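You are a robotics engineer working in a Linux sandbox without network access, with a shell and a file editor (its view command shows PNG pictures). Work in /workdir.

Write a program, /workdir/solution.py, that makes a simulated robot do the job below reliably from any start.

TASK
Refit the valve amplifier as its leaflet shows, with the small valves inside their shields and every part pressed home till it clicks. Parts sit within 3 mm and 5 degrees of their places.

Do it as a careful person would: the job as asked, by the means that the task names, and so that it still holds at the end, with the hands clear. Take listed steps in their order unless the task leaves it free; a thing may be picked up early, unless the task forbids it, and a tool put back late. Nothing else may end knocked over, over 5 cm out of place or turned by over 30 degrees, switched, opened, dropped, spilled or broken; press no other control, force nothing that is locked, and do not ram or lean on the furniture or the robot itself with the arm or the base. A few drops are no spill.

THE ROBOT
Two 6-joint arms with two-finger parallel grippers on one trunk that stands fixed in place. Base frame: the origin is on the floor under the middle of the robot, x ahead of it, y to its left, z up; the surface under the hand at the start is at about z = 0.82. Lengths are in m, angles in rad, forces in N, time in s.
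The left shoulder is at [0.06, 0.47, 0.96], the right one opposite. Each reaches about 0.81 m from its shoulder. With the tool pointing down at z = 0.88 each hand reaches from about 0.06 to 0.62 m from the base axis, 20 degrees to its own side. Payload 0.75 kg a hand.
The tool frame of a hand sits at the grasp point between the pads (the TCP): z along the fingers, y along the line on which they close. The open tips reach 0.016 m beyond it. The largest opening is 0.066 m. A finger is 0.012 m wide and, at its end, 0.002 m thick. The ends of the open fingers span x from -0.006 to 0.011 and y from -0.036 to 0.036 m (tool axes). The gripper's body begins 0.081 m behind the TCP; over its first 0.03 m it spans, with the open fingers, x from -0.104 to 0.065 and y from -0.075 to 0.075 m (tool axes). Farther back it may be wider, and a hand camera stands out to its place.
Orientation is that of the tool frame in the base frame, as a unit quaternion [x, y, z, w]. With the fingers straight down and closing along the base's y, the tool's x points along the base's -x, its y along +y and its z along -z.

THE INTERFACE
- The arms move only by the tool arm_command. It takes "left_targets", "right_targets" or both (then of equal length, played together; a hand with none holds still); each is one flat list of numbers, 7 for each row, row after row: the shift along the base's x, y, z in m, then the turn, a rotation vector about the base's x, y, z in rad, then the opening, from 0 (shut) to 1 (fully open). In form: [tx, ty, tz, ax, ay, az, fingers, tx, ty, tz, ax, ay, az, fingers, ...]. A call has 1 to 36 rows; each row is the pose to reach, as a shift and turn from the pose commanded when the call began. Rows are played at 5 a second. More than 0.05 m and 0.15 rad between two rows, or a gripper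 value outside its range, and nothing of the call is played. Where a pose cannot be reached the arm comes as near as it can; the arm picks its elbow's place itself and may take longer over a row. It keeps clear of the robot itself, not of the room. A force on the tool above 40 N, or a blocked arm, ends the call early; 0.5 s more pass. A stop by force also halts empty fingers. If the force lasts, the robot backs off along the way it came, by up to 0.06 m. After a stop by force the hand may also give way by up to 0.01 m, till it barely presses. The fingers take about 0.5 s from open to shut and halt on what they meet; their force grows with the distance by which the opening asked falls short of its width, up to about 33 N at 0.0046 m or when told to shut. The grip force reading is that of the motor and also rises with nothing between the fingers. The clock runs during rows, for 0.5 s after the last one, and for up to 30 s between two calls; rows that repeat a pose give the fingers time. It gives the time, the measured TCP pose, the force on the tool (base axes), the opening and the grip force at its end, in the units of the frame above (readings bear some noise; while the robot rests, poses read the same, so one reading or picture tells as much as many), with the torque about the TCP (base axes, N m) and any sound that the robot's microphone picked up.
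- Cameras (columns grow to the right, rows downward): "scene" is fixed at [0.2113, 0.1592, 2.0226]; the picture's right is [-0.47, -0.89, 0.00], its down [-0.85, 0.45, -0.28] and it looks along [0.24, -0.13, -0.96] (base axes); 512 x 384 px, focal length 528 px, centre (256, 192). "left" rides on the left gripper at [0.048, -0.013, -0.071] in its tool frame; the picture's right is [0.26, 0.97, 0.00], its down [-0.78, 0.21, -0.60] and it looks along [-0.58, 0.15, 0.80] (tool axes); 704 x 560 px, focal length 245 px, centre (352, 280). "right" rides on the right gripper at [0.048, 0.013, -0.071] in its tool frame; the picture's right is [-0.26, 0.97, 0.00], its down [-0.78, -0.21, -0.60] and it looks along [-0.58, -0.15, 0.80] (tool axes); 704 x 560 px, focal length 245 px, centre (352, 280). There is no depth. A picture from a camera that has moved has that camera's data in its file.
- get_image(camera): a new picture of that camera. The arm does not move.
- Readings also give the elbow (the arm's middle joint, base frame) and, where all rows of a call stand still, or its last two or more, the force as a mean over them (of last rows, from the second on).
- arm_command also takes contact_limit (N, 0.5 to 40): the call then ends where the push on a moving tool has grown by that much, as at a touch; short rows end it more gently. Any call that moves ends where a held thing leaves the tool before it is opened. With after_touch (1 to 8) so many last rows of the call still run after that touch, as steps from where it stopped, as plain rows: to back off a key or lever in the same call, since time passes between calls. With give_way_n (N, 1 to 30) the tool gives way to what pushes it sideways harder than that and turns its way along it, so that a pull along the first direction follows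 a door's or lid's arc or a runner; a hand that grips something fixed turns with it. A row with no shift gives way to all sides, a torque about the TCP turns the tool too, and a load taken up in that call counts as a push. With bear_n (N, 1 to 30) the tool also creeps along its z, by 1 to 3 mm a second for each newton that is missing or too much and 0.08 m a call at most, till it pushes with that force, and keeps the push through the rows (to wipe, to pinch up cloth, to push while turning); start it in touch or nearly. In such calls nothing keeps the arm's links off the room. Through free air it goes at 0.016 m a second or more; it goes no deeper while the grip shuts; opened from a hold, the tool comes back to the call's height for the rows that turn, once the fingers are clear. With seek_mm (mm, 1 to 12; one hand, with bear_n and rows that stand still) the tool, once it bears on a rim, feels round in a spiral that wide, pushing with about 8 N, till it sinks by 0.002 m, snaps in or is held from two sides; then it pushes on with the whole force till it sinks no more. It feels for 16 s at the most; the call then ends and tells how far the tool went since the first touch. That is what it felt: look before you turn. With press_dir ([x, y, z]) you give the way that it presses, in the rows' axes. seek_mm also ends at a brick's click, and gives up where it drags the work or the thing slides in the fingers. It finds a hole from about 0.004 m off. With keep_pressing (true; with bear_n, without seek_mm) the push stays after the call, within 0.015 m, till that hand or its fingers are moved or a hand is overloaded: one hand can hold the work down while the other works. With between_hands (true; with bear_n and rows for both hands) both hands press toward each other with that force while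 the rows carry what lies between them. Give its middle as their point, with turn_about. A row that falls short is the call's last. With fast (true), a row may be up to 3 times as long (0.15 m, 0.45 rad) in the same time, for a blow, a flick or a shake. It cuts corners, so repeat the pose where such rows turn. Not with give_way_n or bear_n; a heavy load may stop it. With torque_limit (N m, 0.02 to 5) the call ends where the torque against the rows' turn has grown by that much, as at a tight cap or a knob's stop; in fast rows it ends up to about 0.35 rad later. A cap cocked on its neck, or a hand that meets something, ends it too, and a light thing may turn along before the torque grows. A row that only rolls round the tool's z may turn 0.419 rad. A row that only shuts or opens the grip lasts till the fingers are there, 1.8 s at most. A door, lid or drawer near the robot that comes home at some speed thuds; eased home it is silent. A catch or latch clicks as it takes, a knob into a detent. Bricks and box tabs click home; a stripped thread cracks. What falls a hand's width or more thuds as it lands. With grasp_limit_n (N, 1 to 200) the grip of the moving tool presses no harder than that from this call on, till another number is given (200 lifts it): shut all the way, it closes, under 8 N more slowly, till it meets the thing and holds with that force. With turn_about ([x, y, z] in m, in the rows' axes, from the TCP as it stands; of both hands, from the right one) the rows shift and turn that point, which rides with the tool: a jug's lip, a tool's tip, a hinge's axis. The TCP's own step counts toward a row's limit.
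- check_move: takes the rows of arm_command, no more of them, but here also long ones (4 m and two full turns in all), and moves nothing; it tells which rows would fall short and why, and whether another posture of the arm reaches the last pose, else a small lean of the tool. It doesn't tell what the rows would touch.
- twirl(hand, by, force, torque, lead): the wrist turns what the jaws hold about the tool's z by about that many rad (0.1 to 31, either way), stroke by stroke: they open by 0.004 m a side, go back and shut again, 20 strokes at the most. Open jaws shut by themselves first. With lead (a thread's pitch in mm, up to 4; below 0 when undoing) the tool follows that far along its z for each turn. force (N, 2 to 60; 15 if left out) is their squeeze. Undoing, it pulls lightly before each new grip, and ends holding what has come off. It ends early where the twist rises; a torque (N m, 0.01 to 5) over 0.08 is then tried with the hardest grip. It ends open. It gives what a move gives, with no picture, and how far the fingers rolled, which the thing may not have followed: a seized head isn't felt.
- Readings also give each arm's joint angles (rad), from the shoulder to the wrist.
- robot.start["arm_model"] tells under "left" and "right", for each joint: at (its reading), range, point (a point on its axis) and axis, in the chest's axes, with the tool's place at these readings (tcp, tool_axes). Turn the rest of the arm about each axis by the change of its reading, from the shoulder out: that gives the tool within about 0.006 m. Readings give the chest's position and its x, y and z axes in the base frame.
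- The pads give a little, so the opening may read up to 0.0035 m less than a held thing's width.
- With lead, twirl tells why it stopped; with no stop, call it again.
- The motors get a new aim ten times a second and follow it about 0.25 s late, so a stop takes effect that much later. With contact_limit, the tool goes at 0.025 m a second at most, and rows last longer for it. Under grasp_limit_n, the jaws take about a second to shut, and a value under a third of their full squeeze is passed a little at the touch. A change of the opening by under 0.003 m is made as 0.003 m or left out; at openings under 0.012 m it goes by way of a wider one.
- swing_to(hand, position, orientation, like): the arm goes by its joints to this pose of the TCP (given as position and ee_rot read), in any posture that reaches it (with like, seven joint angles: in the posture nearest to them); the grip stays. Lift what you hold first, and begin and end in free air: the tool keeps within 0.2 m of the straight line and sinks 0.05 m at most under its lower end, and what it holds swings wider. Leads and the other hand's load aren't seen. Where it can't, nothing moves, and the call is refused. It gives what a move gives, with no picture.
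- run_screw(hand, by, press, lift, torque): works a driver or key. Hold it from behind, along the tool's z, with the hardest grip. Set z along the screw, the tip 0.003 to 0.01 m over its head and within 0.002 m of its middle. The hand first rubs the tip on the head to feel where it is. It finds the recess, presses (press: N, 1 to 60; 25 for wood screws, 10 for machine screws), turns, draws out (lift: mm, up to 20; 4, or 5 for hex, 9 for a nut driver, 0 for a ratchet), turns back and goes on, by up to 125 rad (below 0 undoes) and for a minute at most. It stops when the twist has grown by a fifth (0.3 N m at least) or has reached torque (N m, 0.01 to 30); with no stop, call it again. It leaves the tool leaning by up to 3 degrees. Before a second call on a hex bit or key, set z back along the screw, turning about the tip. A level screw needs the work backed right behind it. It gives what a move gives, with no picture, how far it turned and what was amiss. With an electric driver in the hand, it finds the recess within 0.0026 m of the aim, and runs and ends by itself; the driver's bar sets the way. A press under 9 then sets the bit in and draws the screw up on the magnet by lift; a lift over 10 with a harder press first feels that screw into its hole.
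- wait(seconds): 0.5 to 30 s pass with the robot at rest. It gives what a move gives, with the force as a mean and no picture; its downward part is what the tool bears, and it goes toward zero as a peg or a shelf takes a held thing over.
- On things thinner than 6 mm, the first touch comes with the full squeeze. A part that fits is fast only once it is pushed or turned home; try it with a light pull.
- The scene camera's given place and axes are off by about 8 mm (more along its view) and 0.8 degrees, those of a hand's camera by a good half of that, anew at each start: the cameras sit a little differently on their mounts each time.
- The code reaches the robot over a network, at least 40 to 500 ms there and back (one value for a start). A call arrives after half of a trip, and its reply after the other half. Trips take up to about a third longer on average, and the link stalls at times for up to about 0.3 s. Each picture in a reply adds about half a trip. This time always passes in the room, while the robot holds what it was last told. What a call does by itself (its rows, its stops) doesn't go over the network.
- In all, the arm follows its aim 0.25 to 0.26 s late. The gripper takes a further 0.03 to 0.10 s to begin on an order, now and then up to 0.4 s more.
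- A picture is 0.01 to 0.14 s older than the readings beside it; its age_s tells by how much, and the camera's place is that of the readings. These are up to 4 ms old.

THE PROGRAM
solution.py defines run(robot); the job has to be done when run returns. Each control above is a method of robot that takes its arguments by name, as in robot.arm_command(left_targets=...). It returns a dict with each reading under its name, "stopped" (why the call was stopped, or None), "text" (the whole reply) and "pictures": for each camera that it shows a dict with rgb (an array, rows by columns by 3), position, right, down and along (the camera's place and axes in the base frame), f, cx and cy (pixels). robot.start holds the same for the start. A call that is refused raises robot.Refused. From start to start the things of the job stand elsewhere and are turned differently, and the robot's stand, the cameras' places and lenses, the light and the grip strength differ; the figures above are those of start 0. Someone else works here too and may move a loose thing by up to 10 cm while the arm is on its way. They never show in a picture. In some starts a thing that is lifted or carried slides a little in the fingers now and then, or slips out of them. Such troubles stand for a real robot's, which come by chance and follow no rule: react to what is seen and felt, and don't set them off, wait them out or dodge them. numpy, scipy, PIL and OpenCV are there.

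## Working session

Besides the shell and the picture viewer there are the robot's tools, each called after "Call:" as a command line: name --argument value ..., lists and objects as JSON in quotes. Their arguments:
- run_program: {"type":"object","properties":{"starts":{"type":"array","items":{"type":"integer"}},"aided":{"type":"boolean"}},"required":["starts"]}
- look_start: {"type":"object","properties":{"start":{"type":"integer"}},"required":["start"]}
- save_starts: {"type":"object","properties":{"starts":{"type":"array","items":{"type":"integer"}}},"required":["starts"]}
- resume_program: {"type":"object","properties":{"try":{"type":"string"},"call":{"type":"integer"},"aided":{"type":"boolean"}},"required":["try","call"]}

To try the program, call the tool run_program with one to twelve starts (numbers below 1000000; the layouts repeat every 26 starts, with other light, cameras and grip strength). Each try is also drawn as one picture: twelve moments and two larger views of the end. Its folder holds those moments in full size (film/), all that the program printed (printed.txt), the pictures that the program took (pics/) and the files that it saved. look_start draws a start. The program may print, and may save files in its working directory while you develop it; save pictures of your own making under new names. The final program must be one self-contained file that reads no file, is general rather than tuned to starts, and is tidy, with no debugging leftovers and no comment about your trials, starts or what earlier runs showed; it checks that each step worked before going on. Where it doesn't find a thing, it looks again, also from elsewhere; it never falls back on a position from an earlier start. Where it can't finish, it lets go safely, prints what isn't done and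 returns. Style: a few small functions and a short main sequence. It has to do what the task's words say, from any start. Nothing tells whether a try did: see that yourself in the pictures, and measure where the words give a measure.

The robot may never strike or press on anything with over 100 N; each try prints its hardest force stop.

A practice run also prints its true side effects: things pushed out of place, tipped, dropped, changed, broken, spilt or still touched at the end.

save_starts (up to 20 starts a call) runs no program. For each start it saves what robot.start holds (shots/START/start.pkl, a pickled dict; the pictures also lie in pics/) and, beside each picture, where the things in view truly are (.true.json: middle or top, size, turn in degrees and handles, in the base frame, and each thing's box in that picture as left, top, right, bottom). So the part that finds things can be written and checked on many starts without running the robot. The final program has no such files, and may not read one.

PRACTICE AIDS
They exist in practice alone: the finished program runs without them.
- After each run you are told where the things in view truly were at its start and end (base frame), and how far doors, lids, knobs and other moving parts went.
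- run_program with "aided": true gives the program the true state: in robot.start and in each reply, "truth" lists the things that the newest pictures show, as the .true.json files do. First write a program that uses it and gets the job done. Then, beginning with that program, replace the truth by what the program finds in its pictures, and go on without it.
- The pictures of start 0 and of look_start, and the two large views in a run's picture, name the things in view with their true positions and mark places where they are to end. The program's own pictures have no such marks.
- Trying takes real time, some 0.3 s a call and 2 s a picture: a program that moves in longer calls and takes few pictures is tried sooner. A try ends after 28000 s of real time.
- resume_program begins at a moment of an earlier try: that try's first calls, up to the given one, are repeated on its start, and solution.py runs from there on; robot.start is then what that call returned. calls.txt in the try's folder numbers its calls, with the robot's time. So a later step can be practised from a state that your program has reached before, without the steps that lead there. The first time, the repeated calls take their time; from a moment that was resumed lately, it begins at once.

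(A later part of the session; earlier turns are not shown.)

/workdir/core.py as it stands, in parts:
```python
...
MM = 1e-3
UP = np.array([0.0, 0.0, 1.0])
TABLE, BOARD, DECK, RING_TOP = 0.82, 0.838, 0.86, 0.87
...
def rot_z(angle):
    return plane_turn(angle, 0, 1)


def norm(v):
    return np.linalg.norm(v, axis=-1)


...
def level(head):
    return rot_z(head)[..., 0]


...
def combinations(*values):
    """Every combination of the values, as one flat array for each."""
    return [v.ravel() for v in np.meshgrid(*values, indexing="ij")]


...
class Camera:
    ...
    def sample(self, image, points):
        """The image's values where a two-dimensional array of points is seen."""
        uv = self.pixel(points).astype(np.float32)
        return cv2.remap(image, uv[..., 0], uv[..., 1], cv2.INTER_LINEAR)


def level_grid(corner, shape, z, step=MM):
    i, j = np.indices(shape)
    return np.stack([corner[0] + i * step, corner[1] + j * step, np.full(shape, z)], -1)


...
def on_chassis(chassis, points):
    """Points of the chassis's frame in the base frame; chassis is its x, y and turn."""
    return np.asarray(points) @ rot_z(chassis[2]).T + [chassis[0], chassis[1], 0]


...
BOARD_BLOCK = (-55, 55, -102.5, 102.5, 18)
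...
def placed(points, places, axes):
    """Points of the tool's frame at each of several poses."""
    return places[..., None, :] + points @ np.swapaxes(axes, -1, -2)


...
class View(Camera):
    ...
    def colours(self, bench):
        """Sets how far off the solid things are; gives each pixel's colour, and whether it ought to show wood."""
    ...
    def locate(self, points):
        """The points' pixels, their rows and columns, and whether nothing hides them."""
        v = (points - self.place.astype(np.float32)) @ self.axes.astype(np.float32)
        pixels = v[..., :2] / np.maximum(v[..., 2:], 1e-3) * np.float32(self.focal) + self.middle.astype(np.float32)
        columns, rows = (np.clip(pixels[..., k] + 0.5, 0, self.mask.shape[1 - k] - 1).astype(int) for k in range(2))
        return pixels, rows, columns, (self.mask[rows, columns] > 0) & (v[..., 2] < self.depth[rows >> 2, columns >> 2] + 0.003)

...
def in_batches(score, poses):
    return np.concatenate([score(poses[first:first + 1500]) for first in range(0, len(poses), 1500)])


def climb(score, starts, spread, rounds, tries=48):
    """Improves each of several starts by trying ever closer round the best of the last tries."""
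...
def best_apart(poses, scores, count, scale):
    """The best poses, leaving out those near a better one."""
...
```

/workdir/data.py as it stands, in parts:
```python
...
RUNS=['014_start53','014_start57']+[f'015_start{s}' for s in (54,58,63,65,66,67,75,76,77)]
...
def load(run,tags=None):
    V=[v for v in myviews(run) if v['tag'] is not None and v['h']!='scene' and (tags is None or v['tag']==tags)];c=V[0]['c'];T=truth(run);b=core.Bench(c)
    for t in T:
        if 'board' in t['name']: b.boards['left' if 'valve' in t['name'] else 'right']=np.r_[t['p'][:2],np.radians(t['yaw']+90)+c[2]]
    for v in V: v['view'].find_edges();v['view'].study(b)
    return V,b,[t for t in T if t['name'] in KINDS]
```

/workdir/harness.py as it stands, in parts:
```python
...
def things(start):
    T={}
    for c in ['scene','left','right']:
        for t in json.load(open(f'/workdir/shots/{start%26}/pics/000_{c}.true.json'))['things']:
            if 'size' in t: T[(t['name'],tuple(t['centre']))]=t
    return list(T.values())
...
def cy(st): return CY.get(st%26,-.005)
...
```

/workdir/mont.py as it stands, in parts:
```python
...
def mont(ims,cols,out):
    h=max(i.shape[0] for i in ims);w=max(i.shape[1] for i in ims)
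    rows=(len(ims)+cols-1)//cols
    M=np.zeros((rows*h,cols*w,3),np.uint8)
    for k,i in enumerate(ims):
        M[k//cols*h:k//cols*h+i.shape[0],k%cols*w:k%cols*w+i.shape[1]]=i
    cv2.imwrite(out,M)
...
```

```bash
cd /workdir && cat src/f_sight.py src/g_find.py; cat data.py harness.py solution.py t.py
```

```text
# ---------------------------------------------------------------- what a picture says

# Brightness, warmth and redness beside the wood's: their means, then their spreads.
MATERIALS = {
    "chrome": (-0.9, -0.4, 0.1, 0.9, 0.25, 0.1), "steel": (0, -0.45, 0.1, 0.6, 0.2, 0.07),
    "hollow": (-1, -0.35, 0.1, 0.8, 0.2, 0.1), "glass": (-0.3, -0.35, 0.05, 0.5, 0.2, 0.07),
    "anode": (-0.6, -0.5, 0.1, 0.4, 0.15, 0.06), "black": (-1.6, -0.5, 0.1, 0.6, 0.25, 0.12),
    "red": (-0.9, 0.9, 1.3, 0.5, 0.5, 0.5), "blue": (-0.5, -1.7, 0.1, 0.5, 0.4, 0.2),
    "cream": (0.2, -0.3, -0.03, 0.45, 0.12, 0.06), "brown": (-1.4, 0.1, 0.6, 0.5, 0.3, 0.25),
    "brass": (-0.3, 0.7, -0.4, 0.5, 0.35, 0.25)}
WOOD = [(0, 0, 0, 0.3, 0.08, 0.04), (-0.7, -0.05, 0.04, 0.5, 0.12, 0.06)]
PAINTS = [(-0.3, -0.8, 0, 0.6, 0.2, 0.1), (-0.8, -0.55, 0.1, 1.0, 0.2, 0.1), (0.2, -0.3, 0, 0.5, 0.2, 0.08)]
SIGHT_ANGLES = np.linspace(0.01, np.pi - 0.01, 46)


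def likelihood(colours, material):
    mean, spread = np.array(material, np.float32).reshape(2, 3)
    gaps = (colours - mean) / spread
    return (1 + dot(gaps, gaps) / 6) ** -4.5 / spread.prod()


def block_depth(camera, rays, pose, block):
    """How far along the view each ray enters a block."""
    turn, bounds = rot_z(pose[2]), MM * np.array([block[:2], block[2:4], (-9, block[4])])
    start = (camera.place - [pose[0], pose[1], TABLE]) @ turn
    along = np.moveaxis(rays @ turn, -1, 0) + 1e-9
    crossings = [(bounds[k, :, None, None] - start[k]) / along[k] for k in range(3)]
    enters, leaves = np.max([c.min(0) for c in crossings], 0), np.min([c.max(0) for c in crossings], 0)
    return np.where((enters < leaves) & (enters > 0), enters, np.inf)


class View(Camera):
    """A calibrated picture with the evidence in it."""

    def __init__(self, camera, mask):
        super().__init__(camera.place, camera.axes, camera.focal, camera.rgb)
        self.mask = mask

    def shows(self, points):
        return self.sample(self.mask, points[None])[0] > 0

    def logarithm(self):
        return np.log(cv2.GaussianBlur(self.rgb.astype(np.float32), (0, 0), 0.8) + 8)

    def find_edges(self):
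        """The edges' strength times the cosine and sine of twice their normal's angle."""
        dx, dy = (cv2.Sobel(self.logarithm(), -1, *order, scale=1 / 8) for order in ((1, 0), (0, 1)))
        doubled = np.stack([dot(dx, dx) - dot(dy, dy), 2 * dot(dx, dy)], -1)
        strength = np.sqrt(norm(doubled)) + 1e-6
        crest = (strength / cv2.dilate(strength, np.ones((3, 3)))) ** 3
        edges = doubled * (self.mask * crest / strength / (strength + 0.06))[..., None]
        self.edges = [(127 * cv2.GaussianBlur(edges, (0, 0), blur)).astype(np.int8) for blur in (0.6, 2.0)]

    def colours(self, bench):
        """Sets how far off the solid things are; gives each pixel's colour, and whether it ought to show wood."""
        size = self.rgb.shape[1::-1]
        rays = self.ray(np.stack(np.meshgrid(*[np.arange(1.5, n, 4) for n in size]), -1))
        table = (self.place[2] - TABLE) / np.maximum(-rays[..., 2], 1e-3)
        wood = np.min([table] + [block_depth(self, rays, pose, BOARD_BLOCK) for pose in bench.boards.values()], 0)
        fixed = np.min([block_depth(self, rays, *fixture) for fixture in bench.fixtures()], 0)
        self.depth = np.minimum(wood, fixed).astype(np.float32)
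        across = self.place[0] + rays[..., 0] * wood - bench.room[0]
        wooden = ((wood < fixed) & (wood < 0.7) & (abs(across + 0.09) < 0.27)).astype(np.uint8)
        wooden = cv2.resize(cv2.erode(wooden, np.ones((2, 2))), size, interpolation=cv2.INTER_NEAREST) > 0
        colours = self.logarithm() @ np.array([[1 / 3, 1, 1], [1 / 3, 0, -2], [1 / 3, -1, 1]], np.float32)
        sample = colours[wooden & (self.mask > 0)]
        return colours - (np.median(sample, 0) if len(sample) > 2000 else np.float32([4.8, 0.7, -0.1])), wooden

    def study(self, bench):
        """Sets how much likelier each material is at each pixel than the background."""
        colours, wooden = self.colours(bench)
        colours, wooden = colours[::2, ::2], wooden[::2, ::2]
        background = np.mean([likelihood(colours, wood) for wood in WOOD], 0)
        background += ~wooden * np.mean([likelihood(colours, paint) for paint in PAINTS], 0)
        odds = [np.log((likelihood(colours, material) + 0.5) / (background + 0.5)) for material in MATERIALS.values()]
        self.odds = (127 * np.tanh(np.array(odds) / 2.5)).astype(np.int8)

    def without(self, parts):
        """The same view with these parts blanked out."""
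        view = copy.copy(self)
        view.mask = self.mask.copy()
        for part in parts:
            skin = part.skin(4 * MM)
            if np.all((skin - self.place) @ self.axes[:, 2] > 0.01):
                cv2.fillConvexPoly(view.mask, cv2.convexHull(self.pixel(skin).astype(np.int32)), 0)
        return view

    def locate(self, points):
        """The points' pixels, their rows and columns, and whether nothing hides them."""
        v = (points - self.place.astype(np.float32)) @ self.axes.astype(np.float32)
        pixels = v[..., :2] / np.maximum(v[..., 2:], 1e-3) * np.float32(self.focal) + self.middle.astype(np.float32)
        columns, rows = (np.clip(pixels[..., k] + 0.5, 0, self.mask.shape[1 - k] - 1).astype(int) for k in range(2))
        return pixels, rows, columns, (self.mask[rows, columns] > 0) & (v[..., 2] < self.depth[rows >> 2, columns >> 2] + 0.003)

    def edge_along(self, rows, columns, directions, coarse):
        """Up to 1 where an edge runs in the given direction, down to -1 where one runs across it."""
        (dx, dy), (cosine, sine) = np.moveaxis(directions, -1, 0), np.moveaxis(self.edges[coarse][rows, columns], -1, 0)
        return (cosine * (dy * dy - dx * dx) - sine * (2 * dx * dy)) / (127 * (dx * dx + dy * dy) + 1e-6)


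def look(arm):
    return View(arm.look(), hand_mask(arm.eye, arm.width + MM))


@functools.cache
def appearance(kind, count=96):
    """For each angle between its axis and the line of sight: points on its faces with their materials and area,
    and points on its contours with their directions and length. The eye is in the x-z plane."""
    heights = np.arange(0, kind.length, 0.2 * MM)
    opaque = np.max([np.interp(heights, (a[0], b[0]), (a[1], b[1]), 0, 0)
                     for a, b, material in kind.pieces if material != "glass"], 0)
    around = np.linspace(0, 2 * np.pi, 48, endpoint=False)
    faces, rims, sides = [], [], []
    for a, b, material in kind.pieces:
        count_along, (dh, dr) = int(norm(b - a) / (1.5 * MM)) + 1, unit(b - a)
        piece = norm(b - a) / count_along
        for h, r in a + (b - a) * (np.arange(count_along)[:, None] + 0.5) / count_along:
            faces += [(*(r * out + h * UP), *(dh * out - dr * UP), piece * r * around[1], list(MATERIALS).index(material))
                      for out in level(around)]
            sides += [(h, r, dh, dr, piece)] * int(dh > 0.05)
        rims += [(*(a[1] * out + a[0] * UP), *np.cross(UP, out), a[1] * around[1]) for out in level(around)]
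    faces, rims, (h, r, dh, dr, piece) = np.array(faces), np.array(rims), np.tile(np.array(sides).T, 2)

    def sampled(rows, weights, eye):
        ray = rows[:, None, :3] + unit(eye - rows[:, None, :3]) * MM * np.array([1.5, 3, 5, 8, 12, 17, 24, 33, 45, 60])[:, None]
        hidden = np.any(norm(ray[..., :2]) < np.interp(ray[..., 2], heights, opaque, 0, 0) - 0.3 * MM, 1)
        total = np.cumsum(weights * ~hidden)
        return rows[np.searchsorted(total, (np.arange(count) + 0.5) / count * total[-1])], total[-1]

    table = []
    for angle in SIGHT_ANGLES:
        eye = 0.16 * np.array([np.sin(angle), 0, np.cos(angle)]) + kind.length / 2 * UP
        cosine = (r + dr * (eye[2] - h) / dh) / eye[0]
        out = level(np.arccos(np.clip(cosine, -1, 1)) * np.repeat([1, -1], len(h) // 2))
        lines = np.vstack([rims, np.c_[r[:, None] * out + h[:, None] * UP, dr[:, None] * out + dh[:, None] * UP,
                                       piece * (abs(cosine) < 1)]])
        face, area = sampled(faces, faces[:, 6] * dot(faces[:, 3:6], unit(eye - faces[:, :3])).clip(0), eye)
        line, length = sampled(lines, lines[:, 6] * norm(np.cross(lines[:, 3:6], unit(eye - lines[:, :3]))), eye)
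        table.append((np.vstack([face[:, :3], line[:, :3], line[:, :3] + MM * line[:, 3:6]]), face[:, 7], area, length))
    points, materials, area, length = map(np.array, zip(*table))
    return points.astype(np.float32), materials.astype(int), area / MM ** 2, length / MM


def evidence(view, kind, middles, axes, coarse=False):
    """For poses of a part: the support from colours and from edges in one view, and the most that each could be."""
    points, materials, area, length = appearance(kind)
    sight = view.place - middles
    which = np.rint(np.arccos(dot(unit(sight), axes).clip(-1, 1)) / np.pi * (len(SIGHT_ANGLES) - 1)).astype(int)
    across = unit(np.cross(axes, sight))
    frames = np.stack([np.cross(across, axes), across, axes], 1).astype(np.float32)
    feet = (middles - axes * kind.length / 2).astype(np.float32)
    pixels, rows, columns, seen = view.locate(feet[:, None] + points[which] @ frames)
    face, line, ahead = (slice(k * materials.shape[1], (k + 1) * materials.shape[1]) for k in range(3))
    colour = view.odds[materials[which], rows[:, face] >> 1, columns[:, face] >> 1] * seen[:, face]
    edge = view.edge_along(rows[:, line], columns[:, line], pixels[:, ahead] - pixels[:, line], coarse) * seen[:, line]
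    weight = np.minimum(0.18 / norm(sight), 1.2) ** 2
    return weight * np.array([area[which] * colour.mean(1) / 127, length[which] * edge.mean(1),
                              area[which] * seen[:, face].mean(1), length[which] * seen[:, line].mean(1)])


# ---------------------------------------------------------------- finding the boards and the parts

def in_batches(score, poses):
    return np.concatenate([score(poses[first:first + 1500]) for first in range(0, len(poses), 1500)])


def climb(score, starts, spread, rounds, tries=48):
    """Improves each of several starts by trying ever closer round the best of the last tries."""
    rng, middles = np.random.default_rng(0), np.array(starts, float)
    spreads = np.broadcast_to(spread, middles.shape)
    for _ in range(rounds):
        trials = middles[:, None] + spreads[:, None] * rng.normal(size=(len(middles), tries, middles.shape[1]))
        scores = in_batches(score, trials.reshape(-1, middles.shape[1])).reshape(-1, tries)
        best = np.take_along_axis(trials, np.argsort(-scores)[:, :tries // 6, None], 1)
        spreads = 0.35 * spreads + 0.65 * np.sqrt(np.mean((best - middles[:, None]) ** 2, 1))
        middles = best.mean(1)
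    return middles


def best_apart(poses, scores, count, scale):
    """The best poses, leaving out those near a better one."""
    chosen, scores = [], scores.copy()
    while len(chosen) < count and np.isfinite(scores.max()):
        chosen.append(poses[np.argmax(scores)])
        scores[norm((poses - chosen[-1]) / scale) < 1] = -np.inf
    return np.array(chosen)


def board_score(views, poses, coarse):
    """The support for a board's upper edges, and for the lower ones that face each camera."""
    half = MM * np.array(BOARD_BLOCK[1:4:2] + (0,))
    normals = np.repeat(level(np.arange(4) * np.pi / 2), [12, 8, 12, 8], 0)
    shares = np.concatenate([np.linspace(-0.94, 0.94, n) for n in (12, 8, 12, 8)])
    alongs, turns = np.cross(UP, normals), rot_z(poses[:, 2])
    rim = placed((normals + shares[:, None] * alongs) * half, poses * [1, 1, 0], turns)
    normals, alongs, score = normals @ np.swapaxes(turns, 1, 2), alongs @ np.swapaxes(turns, 1, 2), 0
    for view in views:
        for z, weight in ((BOARD, 1), (TABLE, 0.5 * (dot(normals, unit(view.place - rim - TABLE * UP)) > 0.15))):
            pixels, rows, columns, seen = view.locate(rim + z * UP)
            edge = view.edge_along(rows, columns, view.pixel(rim + z * UP + MM * alongs) - pixels, coarse)
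            score = score + np.mean(edge * seen * weight, 1)
    return score


def find_board(views, fixed, middle, span):
    """A board's pose near this one; fixed is the relief without boards and parts."""
    poses = middle + np.array(combinations(*[np.arange(-s, s, step) for s, step in zip(span, (0.006, 0.006, 0.06))])).T
    corners = MM * np.array(combinations([-48, 48], [-95, 0, 95], [0])).T
    poses = poses[fixed.height(placed(corners, poses * [1, 1, 0], rot_z(poses[:, 2]))).max(1) < TABLE + MM]
    rough, fine = (functools.partial(board_score, views, coarse=coarse) for coarse in (True, False))
    poses = best_apart(poses, in_batches(rough, poses), 20, [0.01, 0.01, 0.1])
    poses = climb(fine, climb(rough, poses, [0.003, 0.003, 0.03], 3), [0.001, 0.001, 0.01], 4)
    return poses[np.argmax(fine(poses))], np.sort(fine(poses))[::-1], poses[np.argsort(-fine(poses))]
from harness import *
import core,os
RUNS=['014_start53','014_start57']+[f'015_start{s}' for s in (54,58,63,65,66,67,75,76,77)]
NAMES=['red-based valve','blue capacitor','black-based valve','small valve','valve shield','red pilot jewel','cream knob','brown knob']
def truth(run):
    """true parts and boards of a run, in the calibrated frame"""
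    st=int(run.split('start')[1]);L=read(run);c=[e for e in L if e['kind']=='cal'][-1]['c'];T={}
    for e in L:
        for t in (e.get('r',{}).get('truth') or []):
            if 'size' in t and (t['name'] in NAMES or 'board' in t['name']):
                k=[k for k in T if k[0]==t['name'] and np.linalg.norm(np.array(k[1])-t['centre'])<.006]
                if not k: T[(t['name'],tuple(t['centre']))]=dict(t,p=to_mine(t['centre'],c,cy(st)))
    return list(T.values())
KINDS={k.name:k for k in (core.RED,core.CAPACITOR,core.BLACK,core.SMALL,core.SHIELD,core.JEWEL,core.CREAM,core.BROWN)}
def load(run,tags=None):
    V=[v for v in myviews(run) if v['tag'] is not None and v['h']!='scene' and (tags is None or v['tag']==tags)];c=V[0]['c'];T=truth(run);b=core.Bench(c)
    for t in T:
        if 'board' in t['name']: b.boards['left' if 'valve' in t['name'] else 'right']=np.r_[t['p'][:2],np.radians(t['yaw']+90)+c[2]]
    for v in V: v['view'].find_edges();v['view'].study(b)
    return V,b,[t for t in T if t['name'] in KINDS]
import os
os.environ['OPENBLAS_NUM_THREADS']='1'
import pickle,time,json,glob,numpy as np,cv2
cv2.setNumThreads(1)
np.set_printoptions(precision=2,suppress=True,linewidth=170)
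class Logged:
    """wraps the robot and writes each call to log.pkl"""
    def __init__(s,robot): s._r=robot;s.start=robot.start;s.Refused=robot.Refused;s.f=open('log.pkl','wb');s.n=0;s.np=0;s.truth=robot.start.get('truth');s.state=None
    def note(s,kind,**k): pickle.dump(dict(kind=kind,n=s.n,np=s.np,**k),s.f);s.f.flush()
    def __getattr__(s,name):
        def call(**k):
            s.n+=1;r=getattr(s._r,name)(**k);d={a:b for a,b in r.items() if a!='pictures'}
            if 'clock' in r: s.state={a:b for a,b in d.items() if a not in('truth','text')}
            if r.get('pictures'): s.np+=1;d['pic']={a:b for a,b in r['pictures'][k['camera']].items() if a!='rgb'};d['state']=s.state
            if r.get('truth'): s.truth=r['truth']
            s.note(name,args=k,r=d);return r
        return call
def read(run):
    L=[];f=open(f'/workdir/runs/{run}/log.pkl','rb')
    try:
        while 1:L.append(pickle.load(f))
    except (EOFError,pickle.UnpicklingError): pass
    F=[x for x in sorted(glob.glob(f'/workdir/runs/{run}/pics/*.png'),key=lambda x:int(x.split('/')[-1].split('_')[0])) if '/000_' not in x]
    G=[e for e in L if e['kind']=='get_image']
    if len(F)>len(G) and not F[0].split('/')[-1].startswith('00'): F=F[len(F)-len(G):]
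    for e,x in zip(G,F): e['file']=x
    return L
def rgb(e): return np.ascontiguousarray(cv2.imread(e['file'])[:,:,::-1])
def things(start):
    T={}
    for c in ['scene','left','right']:
        for t in json.load(open(f'/workdir/shots/{start%26}/pics/000_{c}.true.json'))['things']:
            if 'size' in t: T[(t['name'],tuple(t['centre']))]=t
    return list(T.values())
def which_start(): return int(os.getcwd().split('start')[-1].split('_')[0])
class Fake: pass
def views(run):
    """calibrated cameras of a run"""
    import core
    L=read(run);cal=[e for e in L if e['kind']=='cal'][-1];out=[]
    for i,e in enumerate(L):
        if e['kind']!='get_image' or 'file' not in e: continue
        h=e['args']['camera'];P=dict(e['r']['pic'],rgb=rgb(e));cam=core.Camera.of(P);r=Fake();r.start=e['r']['state'];arms={}
        for n in('left','right'):
            a=arms[n]=core.Arm(r,n);a.offsets,a.mount=cal['cal'][n]
        raw=cam
        if h!='scene': a=arms[h];cam=a.true_camera(cam,a.joints-a.offsets,a.offsets,a.mount)
        tag=L[i+1]['tag'] if i+1<len(L) and L[i+1]['kind']=='tag' else None
        out.append(dict(cam=cam,raw=raw,h=h,arms=arms,tag=tag,file=e['file'],n=e['n'],c=cal['c']))
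    return out
def to_mine(p,c,cy):
    import core
    return core.on_chassis(c,np.array(p)-[.58,cy,0])
CY={2:.095,3:-.105,9:-.055,12:-.055,13:-.105,14:-.105,17:-.105,19:.045,22:-.105,23:-.055,25:-.105}
def cy(st): return CY.get(st%26,-.005)
def aim_view(cam,p,half,size=300,up=(0,0,1)):
    """virtual camera looking at p, covering +-half metres"""
    import core
    z=core.unit(p-cam.place);x=core.unit(np.cross(z,up));y=np.cross(z,x);g=np.linspace(-half,half,size)
    return cam.sample(cam.rgb,p+g[None,:,None]*x+g[:,None,None]*y)[:,:,::-1].copy()
def myviews(run):
    import core
    V=views(run);st=int(run.split('start')[1]);import pickle
    for v in V:
        if v['h']=='scene': continue
        a=v['arms'][v['h']];p,A=a.pose;c=v['cam']
        eye=core.Camera(A.T@(c.place-p),A.T@c.axes,c.focal,c.rgb);v['eye']=eye
        v['view']=core.View(c,core.hand_mask(eye,a.width+.001))
    return V
import sys; sys.path.insert(0,'/workdir')
from harness import *
from core import *
def run(robot):
    robot=Logged(robot);t0=time.time();st=which_start()
    arms=[Arm(robot,'left'),Arm(robot,'right')]
    c,S=calibrate(arms,find_chassis(Camera.of(robot.start['pictures']['scene'])))
    robot.note('cal',c=c,cal={a.name:(a.offsets,a.mount) for a in arms})
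    b=Bench(c);rel=b.relief(extra=[(-200,140,140,480,112),(-200,140,-480,-140,85)])
    flat=b.relief()
    for a in arms:
        x,y=combinations(np.arange(-170,131,50),np.arange(155,470,50));P=on_chassis(b.room,MM*np.c_[x,-a.side*y,0*x+840])
        P=P[flat.height(P)<.83]
        rel.in_sight=flat.in_sight
        Q=choose_views(a,rel,P,8,(.16,.28))
        while Q:
            q=Q.pop(int(np.argmin([a.lengths(np.array([a.joints,q]))[0] for q in Q])));tour(a,rel,[q]);robot.note('tag',tag='survey')
        travel(a,rel,a.rest)
    robot.get_image(camera='scene')
    T=[t for t in things(st) if any(w in t['name'] for w in('valve','knob','jewel','capac')) and 'board' not in t['name']]
    ex=[]
    for t in T:
        p=(np.array(t['centre'])-[.58,cy(st),.82])*1000;r=20 if t['tilt']<5 else 45
        ex.append((p[0]-r,p[0]+r,p[1]-r,p[1]+r,p[2]+(t['size'][2]*500 if t['tilt']<5 else 20)))
    rel=b.relief(extra=ex)
    for a in arms:
        for t,e in zip(T,ex):
            p=to_mine(t['centre'],c,cy(st))
            if (p[1]>c[1])!=(a.name=='left') or (t['tilt']<5 and np.random.rand()<.5): continue
            rel.in_sight=b.relief(extra=[x for x in ex if x is not e and x[1]-x[0]<50]).in_sight
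            P=p+np.array(combinations([-.02,.02],[-.02,.02],[0])).T
            try:
                for q in choose_views(a,rel,P,2,(.12,.24)): tour(a,rel,[q]);robot.note('tag',tag=t)
            except Trouble as e: print(e)
        travel(a,rel,a.rest)
    print(len(S),robot.np,time.time()-t0)
from data import *
from core import *
R={}
for run in RUNS:
    V,b,T=load(run);s=run+' '
    for h in('left','right'):
        D=[]
        for t in T:
            k=KINDS[t['name']]
            if t['tilt'] not in(0,180) or (t['p'][1]>b.room[1])!=(h=='left'): continue
            ax=UP*(1 if t['tilt']==0 else -1);W=[v['view'] for v in V if v['h']==h]
            def sc(P,coarse): 
                e=sum(evidence(w,k,P,np.tile(ax,(len(P),1)),coarse) for w in W);return e[0]+6*e[1]
            p=climb(lambda P:sc(P,False),climb(lambda P:sc(P,True),[t['p']],.002,3),.001,5)[0]
            D.append((p-t['p'])*1000);R.setdefault(t['name'],[]).append(D[-1])
        s+=f'{h} {np.mean(D,0)} sd {np.std(D,0)} '
    print(s,f'{np.degrees(b.room[2]):.2f}',(b.room[:2]-[.58,cy(int(run[-2:]))])*1000)
for k,v in R.items(): print(k,np.mean(v,0))
```

View /workdir/start0/pics/000_scene.png

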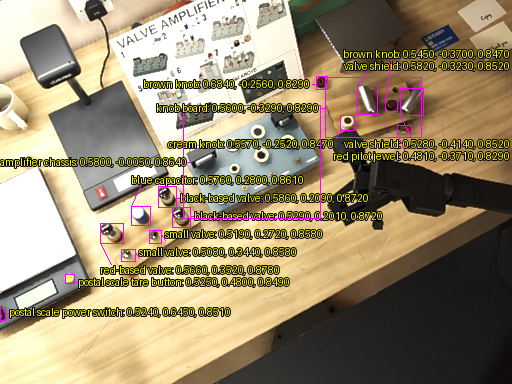

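```bash
cd /workdir && cat > t.py <<'E'
from harness import *
for s in range(26):
    T=things(s);o=f'{s:2d} '
    for t in sorted(T,key=lambda t:t['name']):
        if 'board' in t['name']: o+=f"{t['name'][:5]} {(t['centre'][0]-.58)*1000:4.0f} {(t['centre'][1]-cy(s))*1000:4.0f} yaw {t['yaw']:4.0f} {np.array(t['size'])*1000} "
    print(o)
print(things(0)[0])
E
python t.py; cat mont.py lst.py; ls runs | tail -30; du -sh runs; df -h /workdir | tail -1
```

```text
 0 knob   -20 -324 yaw  -99 [205. 110.  18.] 
 1 knob   -18 -280 yaw  -91 [205. 110.  18.] 
 2 
 3 knob     1 -270 yaw -102 [205. 110.  18.] 
 4 
 5 knob   -30 -288 yaw  -90 [205. 110.  18.] 
 6 knob    27 -280 yaw  -90 [205. 110.  18.] valve  -15  275 yaw  -90 [205. 110.  18.] 
 7 knob    27 -280 yaw  -90 [205. 110.  18.] valve  -30  272 yaw  -83 [205. 110.  18.] 
 8 
 9 knob    22 -283 yaw  -93 [205. 110.  18.] 
10 valve  -17  281 yaw  -97 [205. 110.  18.] 
11 
12 
13 knob    22 -281 yaw  -86 [205. 110.  18.] 
14 
15 
16 
17 valve  -43  306 yaw  -95 [205. 110.  18.] 
18 
19 
20 
21 knob    27 -280 yaw  -90 [205. 110.  18.] 
22 knob   -22 -290 yaw  -77 [205. 110.  18.] 
23 
24 
25 
{'name': 'red-based valve', 'centre': [0.566, 0.352, 0.878], 'size': [0.038, 0.038, 0.099], 'yaw': -82.0, 'tilt': 0, 'foot_top_z': [0.829, 0.928]}
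import sys,cv2,numpy as np
def mont(ims,cols,out):
    h=max(i.shape[0] for i in ims);w=max(i.shape[1] for i in ims)
    rows=(len(ims)+cols-1)//cols
    M=np.zeros((rows*h,cols*w,3),np.uint8)
    for k,i in enumerate(ims):
        M[k//cols*h:k//cols*h+i.shape[0],k%cols*w:k%cols*w+i.shape[1]]=i
    cv2.imwrite(out,M)
if __name__=='__main__':
    mont([cv2.imread(f) for f in sys.argv[3:]],int(sys.argv[2]),sys.argv[1])
import json,glob,sys
for s in list(range(28)):
    T={}
    for c in ['scene','left','right']:
        for t in json.load(open(f'shots/{s}/pics/000_{c}.true.json'))['things']:
            if 'size' in t: T[(t['name'],tuple(t['centre']))]=t
    o=[]
    for (n,c),t in sorted(T.items()):
        if n in('red-based valve','blue capacitor','black-based valve') and t['tilt']==0 and n!='red-based valve': continue
        if n=='small valve' and t['tilt']==0: continue
        o.append(f"{''.join(w[:2] for w in n.split())}({c[0]*1000:.0f},{c[1]*1000:.0f},{c[2]*1000:.0f} y{t['yaw']:.0f} t{t['tilt']})")
    print(s,' '.join(o))
003_start16
004_start16
005_start16
005_start21
006_start16
006_start21
007_start16
007_start19
007_start23
007_start6
008_start16
009_start16
009_start42
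010_start16
011_start42
012_start16
013_start42
014_start53
014_start57
015_start52
015_start54
015_start58
015_start63
015_start65
015_start66
015_start67
015_start73
015_start75
015_start76
015_start77
728M	runs
/dev/vda        252G  2.3G   79G   3% /
```

```bash
cd /workdir && cat > t.py <<'E'
from data import *
from core import *
from mont import mont
ims=[]
for run in RUNS:
    V,b,T=load(run,'survey');print(run,{k:np.r_[(v[:2]-b.room[:2])*1000,np.degrees(v[2])] for k,v in b.boards.items()})
    row=[]
    for h,s in(('left',1),('right',-1)):
        G=level_grid((b.room[0]-.18,b.room[1]+(.12 if s>0 else -.48)),(340,360),BOARD)
        S=[]
        for v in V:
            if v['h']!=h: continue
            w=v['view'];_,r,c,seen=w.locate(G);im=w.sample(w.rgb,G).astype(np.float32);im[~seen]=np.nan;S.append(im)
        ims.append(np.nan_to_num(np.nanmedian(S,0))[::-1,::-1,::-1].astype(np.uint8))
mont(ims[:20],4,'v/top.png')
E
python t.py 2>&1 | grep -v Warn
```

```text
  ims.append(np.nan_to_num(np.nanmedian(S,0))[::-1,::-1,::-1].astype(np.uint8))
014_start53 {'left': array([-30.14, 272.98,  -6.97]), 'right': array([ -17.86, -281.01,   -0.97])}
014_start57 {'right': array([ -29.9 , -288.01,    0.02]), 'left': array([-36.1 , 275.99,   7.02])}
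015_start54 {'left': array([-42.17, 276.45,  -4.59]), 'right': array([  24.13, -280.26,   -0.59])}
015_start58 {'right': array([  23.54, -280.31,   -0.71]), 'left': array([-11.6 , 275.16,  -0.71])}
015_start63 {'left': array([-29.04, 302.72,  -8.43]), 'right': array([   0.85, -284.01,   24.57])}
015_start65 {'left': array([-43.02, 296.45,  -2.58]), 'right': array([  19.18, -281.21,    3.42])}
015_start66 {'right': array([  -1.31, -275.03,  -10.44]), 'left': array([-17.69, 274.84,   0.56])}
015_start67 {'right': array([ -16.01, -278.06,   -2.8 ]), 'left': array([-11.02, 286.96,   2.2 ])}
015_start75 {'right': array([  26.07, -305.17,   -1.36]), 'left': array([-29.09, 301.19,  10.64])}
015_start76 {'left': array([-14.7 , 275.02,  -0.06]), 'right': array([  26.69, -280.03,   -0.06])}
015_start77 {'right': array([  24.84, -280.2 ,   -0.44]), 'left': array([-40.98, 262.32,  -0.44])}
```

View /workdir/v/top.png

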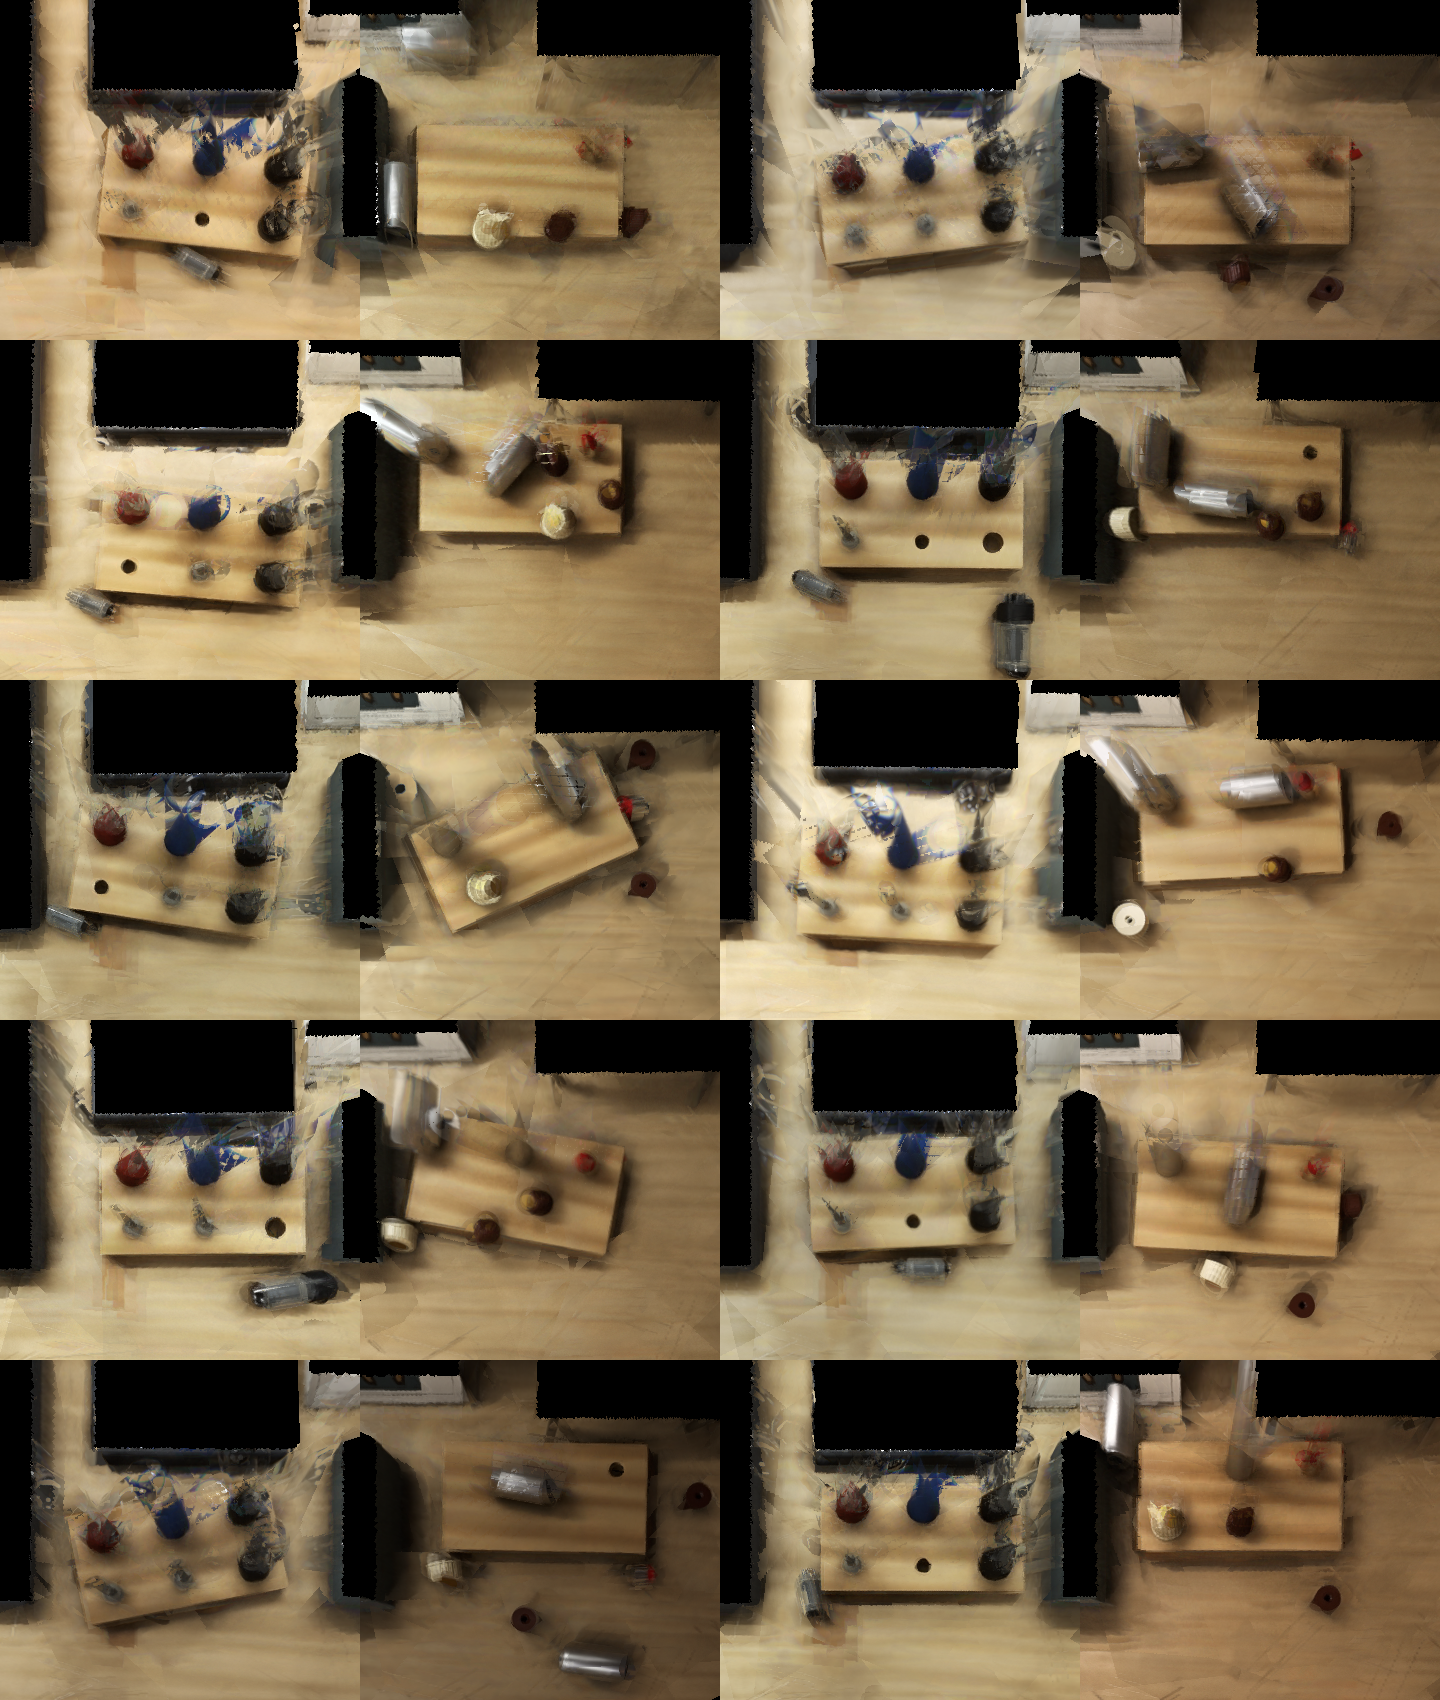

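```bash
cd /workdir && cat > t.py <<'E'
from data import *
from core import *
from mont import mont
import warnings;warnings.simplefilter('ignore')
out=[]
for run in RUNS:
    V,b,T=load(run,'survey');B=dict(b.boards)
    for h,s in(('left',1),('right',-1)):
        corner=np.array((b.room[0]-.25,b.room[1]+(.10 if s>0 else -.50)))
        G=level_grid(corner,(400,400),BOARD)
        S=[]
        for v in V:
            if v['h']!=h: continue
            w=v['view'];b.boards={};col,_=w.colours(b);_,r,c,seen=w.locate(G);im=w.sample(col.astype(np.float32),G);im[~seen]=np.nan;S.append(im.astype(np.float16))
        out.append((run,h,corner,np.array(S),B[h]))
pickle.dump(out,open('v/tops.pkl','wb'))
M={'left':[],'right':[]}
for run,h,corner,S,p in out:
    F=np.nanmedian(S.astype(np.float32),0)
    g=on_chassis(p,level_grid((-.08,-.13),(160,260),0));ij=((g[...,:2]-corner)*1000).astype(np.float32)
    f=cv2.remap(F,ij[...,1],ij[...,0],1);M[h].append(f-np.nanmedian(f[30:130,30:230],(0,1)))
ims=[]
for h in M:
    m=np.nan_to_num(np.nanmedian(M[h],0))
    for k,g in enumerate((300,900,2000)): ims.append(cv2.resize(np.repeat(np.clip(128+g*m[::-1,::-1,k:k+1],0,255),3,2).astype(np.uint8),None,fx=2,fy=2))
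mont(ims,3,'v/a.png')
E
python t.py 2>&1 | grep -v Warn
```

```text
(no output)
```

View /workdir/v/a.png

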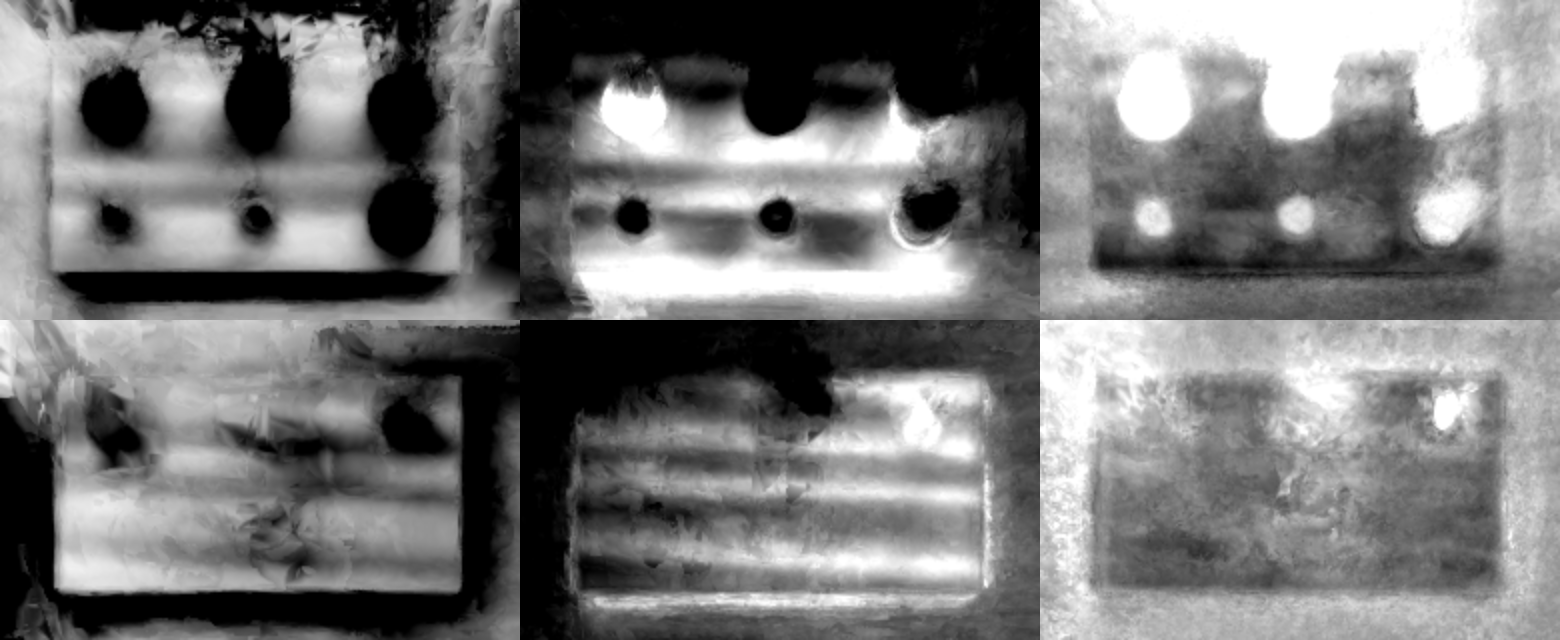

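```bash
cd /workdir && cat > t.py <<'E'
from data import *
from core import *
import warnings;warnings.simplefilter('ignore')
HOLES={'left':MM*np.array(combinations([-29,29],[-72,0,72],[0])).T,'right':MM*np.array([[27,-76,0]])}
def board_score(top,corner,holes,blur,poses,parts=False):
    half = MM * np.array(BOARD_BLOCK[1:4:2] + (0,))
    normals = np.repeat(level(np.arange(4) * np.pi / 2), [14, 10, 14, 10], 0)
    shares = np.concatenate([np.linspace(-0.94, 0.94, n) for n in (14, 10, 14, 10)])
    rim=(normals + shares[:, None] * np.cross(UP, normals)) * half
    def at(image,pts):
        ij=((placed(pts,poses*[1,1,0],rot_z(poses[:,2]))[...,:2]-corner)/MM).astype(np.float32)
        return cv2.remap(image,ij[...,1],ij[...,0],1,borderValue=np.nan)
    L,C=top
    a=np.nan_to_num(np.tanh((at(L,rim-blur*normals)-at(L,rim+blur*normals))/.15)).mean(1)
    c=np.nan_to_num(np.tanh((at(C,rim-2*blur*normals)-at(C,rim+2*blur*normals))/.1)).mean(1)
    ring=.02*level(np.arange(4)*np.pi/2+.8)
    h=np.nan_to_num(np.tanh((at(L,(holes[:,None]+ring).reshape(-1,3))-np.repeat(at(L,holes),4,1))/.5)).sum(1)/24
    return (a,c,h) if parts else a+.5*c+.5*h
for run,h,corner,S,p in pickle.load(open('v/tops.pkl','rb')):
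    t0=time.time()
    F=np.nanmedian(S.astype(np.float32),0);top=[cv2.GaussianBlur(F[...,0],(0,0),.8),cv2.GaussianBlur(F[...,1]-2*F[...,2],(0,0),1.5)]
    mid=np.r_[corner+.2,0]
    poses = mid + np.array(combinations(*[np.arange(-s, s, step) for s, step in zip((.13,.12,.8), (0.005, 0.005, 0.05))])).T
    rough,fine=(functools.partial(board_score,top,corner,HOLES[h],bl) for bl in(.004,.0018))
    poses = best_apart(poses, in_batches(rough, poses), 12, [0.012, 0.012, 0.12])
    poses = climb(fine, climb(rough, poses, [0.003, 0.003, 0.03], 3), [0.002, 0.002, 0.015], 5)
    s=fine(poses);o=np.argsort(-s);far=[i for i in o if norm((poses[i]-poses[o[0]])*[1,1,.1])>.006]
    print(run,h,(poses[o[0]]-p)*[1000,1000,57],s[o[:1]],s[far[:1]],np.array(fine(poses[o[:1]],parts=True)).ravel(),round(time.time()-t0,1))
E
python t.py 2>&1 | grep -v Warn
```

```text
014_start53 left [-2.39  0.4   0.5 ] [1.17] [0.68] [0.63 0.16 0.91] 0.9
014_start53 right [-3.8   0.81 -0.06] [0.99] [0.64] [0.72 0.41 0.12] 0.7
014_start57 left [-1.42  0.86 -0.51] [0.89] [0.66] [0.46 0.01 0.87] 0.8
014_start57 right [-4.17 -0.78 -1.63] [0.57] [0.54] [0.38 0.22 0.15] 0.7
015_start54 left [-3.12  0.43  0.39] [1.1] [0.68] [0.47 0.37 0.9 ] 0.8
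015_start54 right [-3.4   1.36 -0.23] [0.88] [0.5] [0.66 0.33 0.12] 0.7
015_start58 left [-3.02  2.62  0.4 ] [1.24] [0.62] [0.69 0.16 0.93] 0.8
015_start58 right [-5.01  3.4   0.45] [0.78] [0.51] [0.47 0.46 0.16] 0.7
015_start63 left [-1.33  0.44 -0.14] [1.13] [0.67] [0.46 0.43 0.9 ] 0.8
015_start63 right [-2.31  1.39 -0.45] [0.9] [0.52] [0.73 0.3  0.05] 0.7
015_start65 left [-4.04  1.5  -0.41] [0.82] [0.69] [0.3  0.23 0.81] 0.8
015_start65 right [-1.84  3.16 -1.18] [0.64] [0.5] [0.55 0.13 0.06] 0.7
015_start66 left [-3.27  0.3  -0.81] [1.39] [0.85] [0.74 0.44 0.87] 0.8
015_start66 right [-1.71  0.67 -0.41] [0.98] [0.68] [0.75 0.33 0.14] 0.7
015_start67 left [-4.11  0.64  0.88] [1.15] [0.72] [0.54 0.32 0.88] 0.8
015_start67 right [-2.47 -0.14 -0.31] [1.14] [0.71] [0.75 0.63 0.14] 0.7
015_start75 left [-3.14  0.53  0.07] [1.34] [0.73] [0.65 0.5  0.88] 0.8
015_start75 right [-4.51 -0.23  0.67] [1.28] [0.82] [0.79 0.83 0.16] 0.7
015_start76 left [-4.27  0.95 -0.22] [1.22] [0.85] [0.55 0.46 0.88] 0.8
015_start76 right [-4.38  0.69 -0.44] [1.14] [0.73] [0.85 0.44 0.13] 0.7
015_start77 left [-3.82  1.41  0.27] [1.09] [0.75] [0.55 0.17 0.92] 0.8
015_start77 right [-1.81 -0.56  0.1 ] [1.02] [0.63] [0.78 0.34 0.13] 0.7
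```

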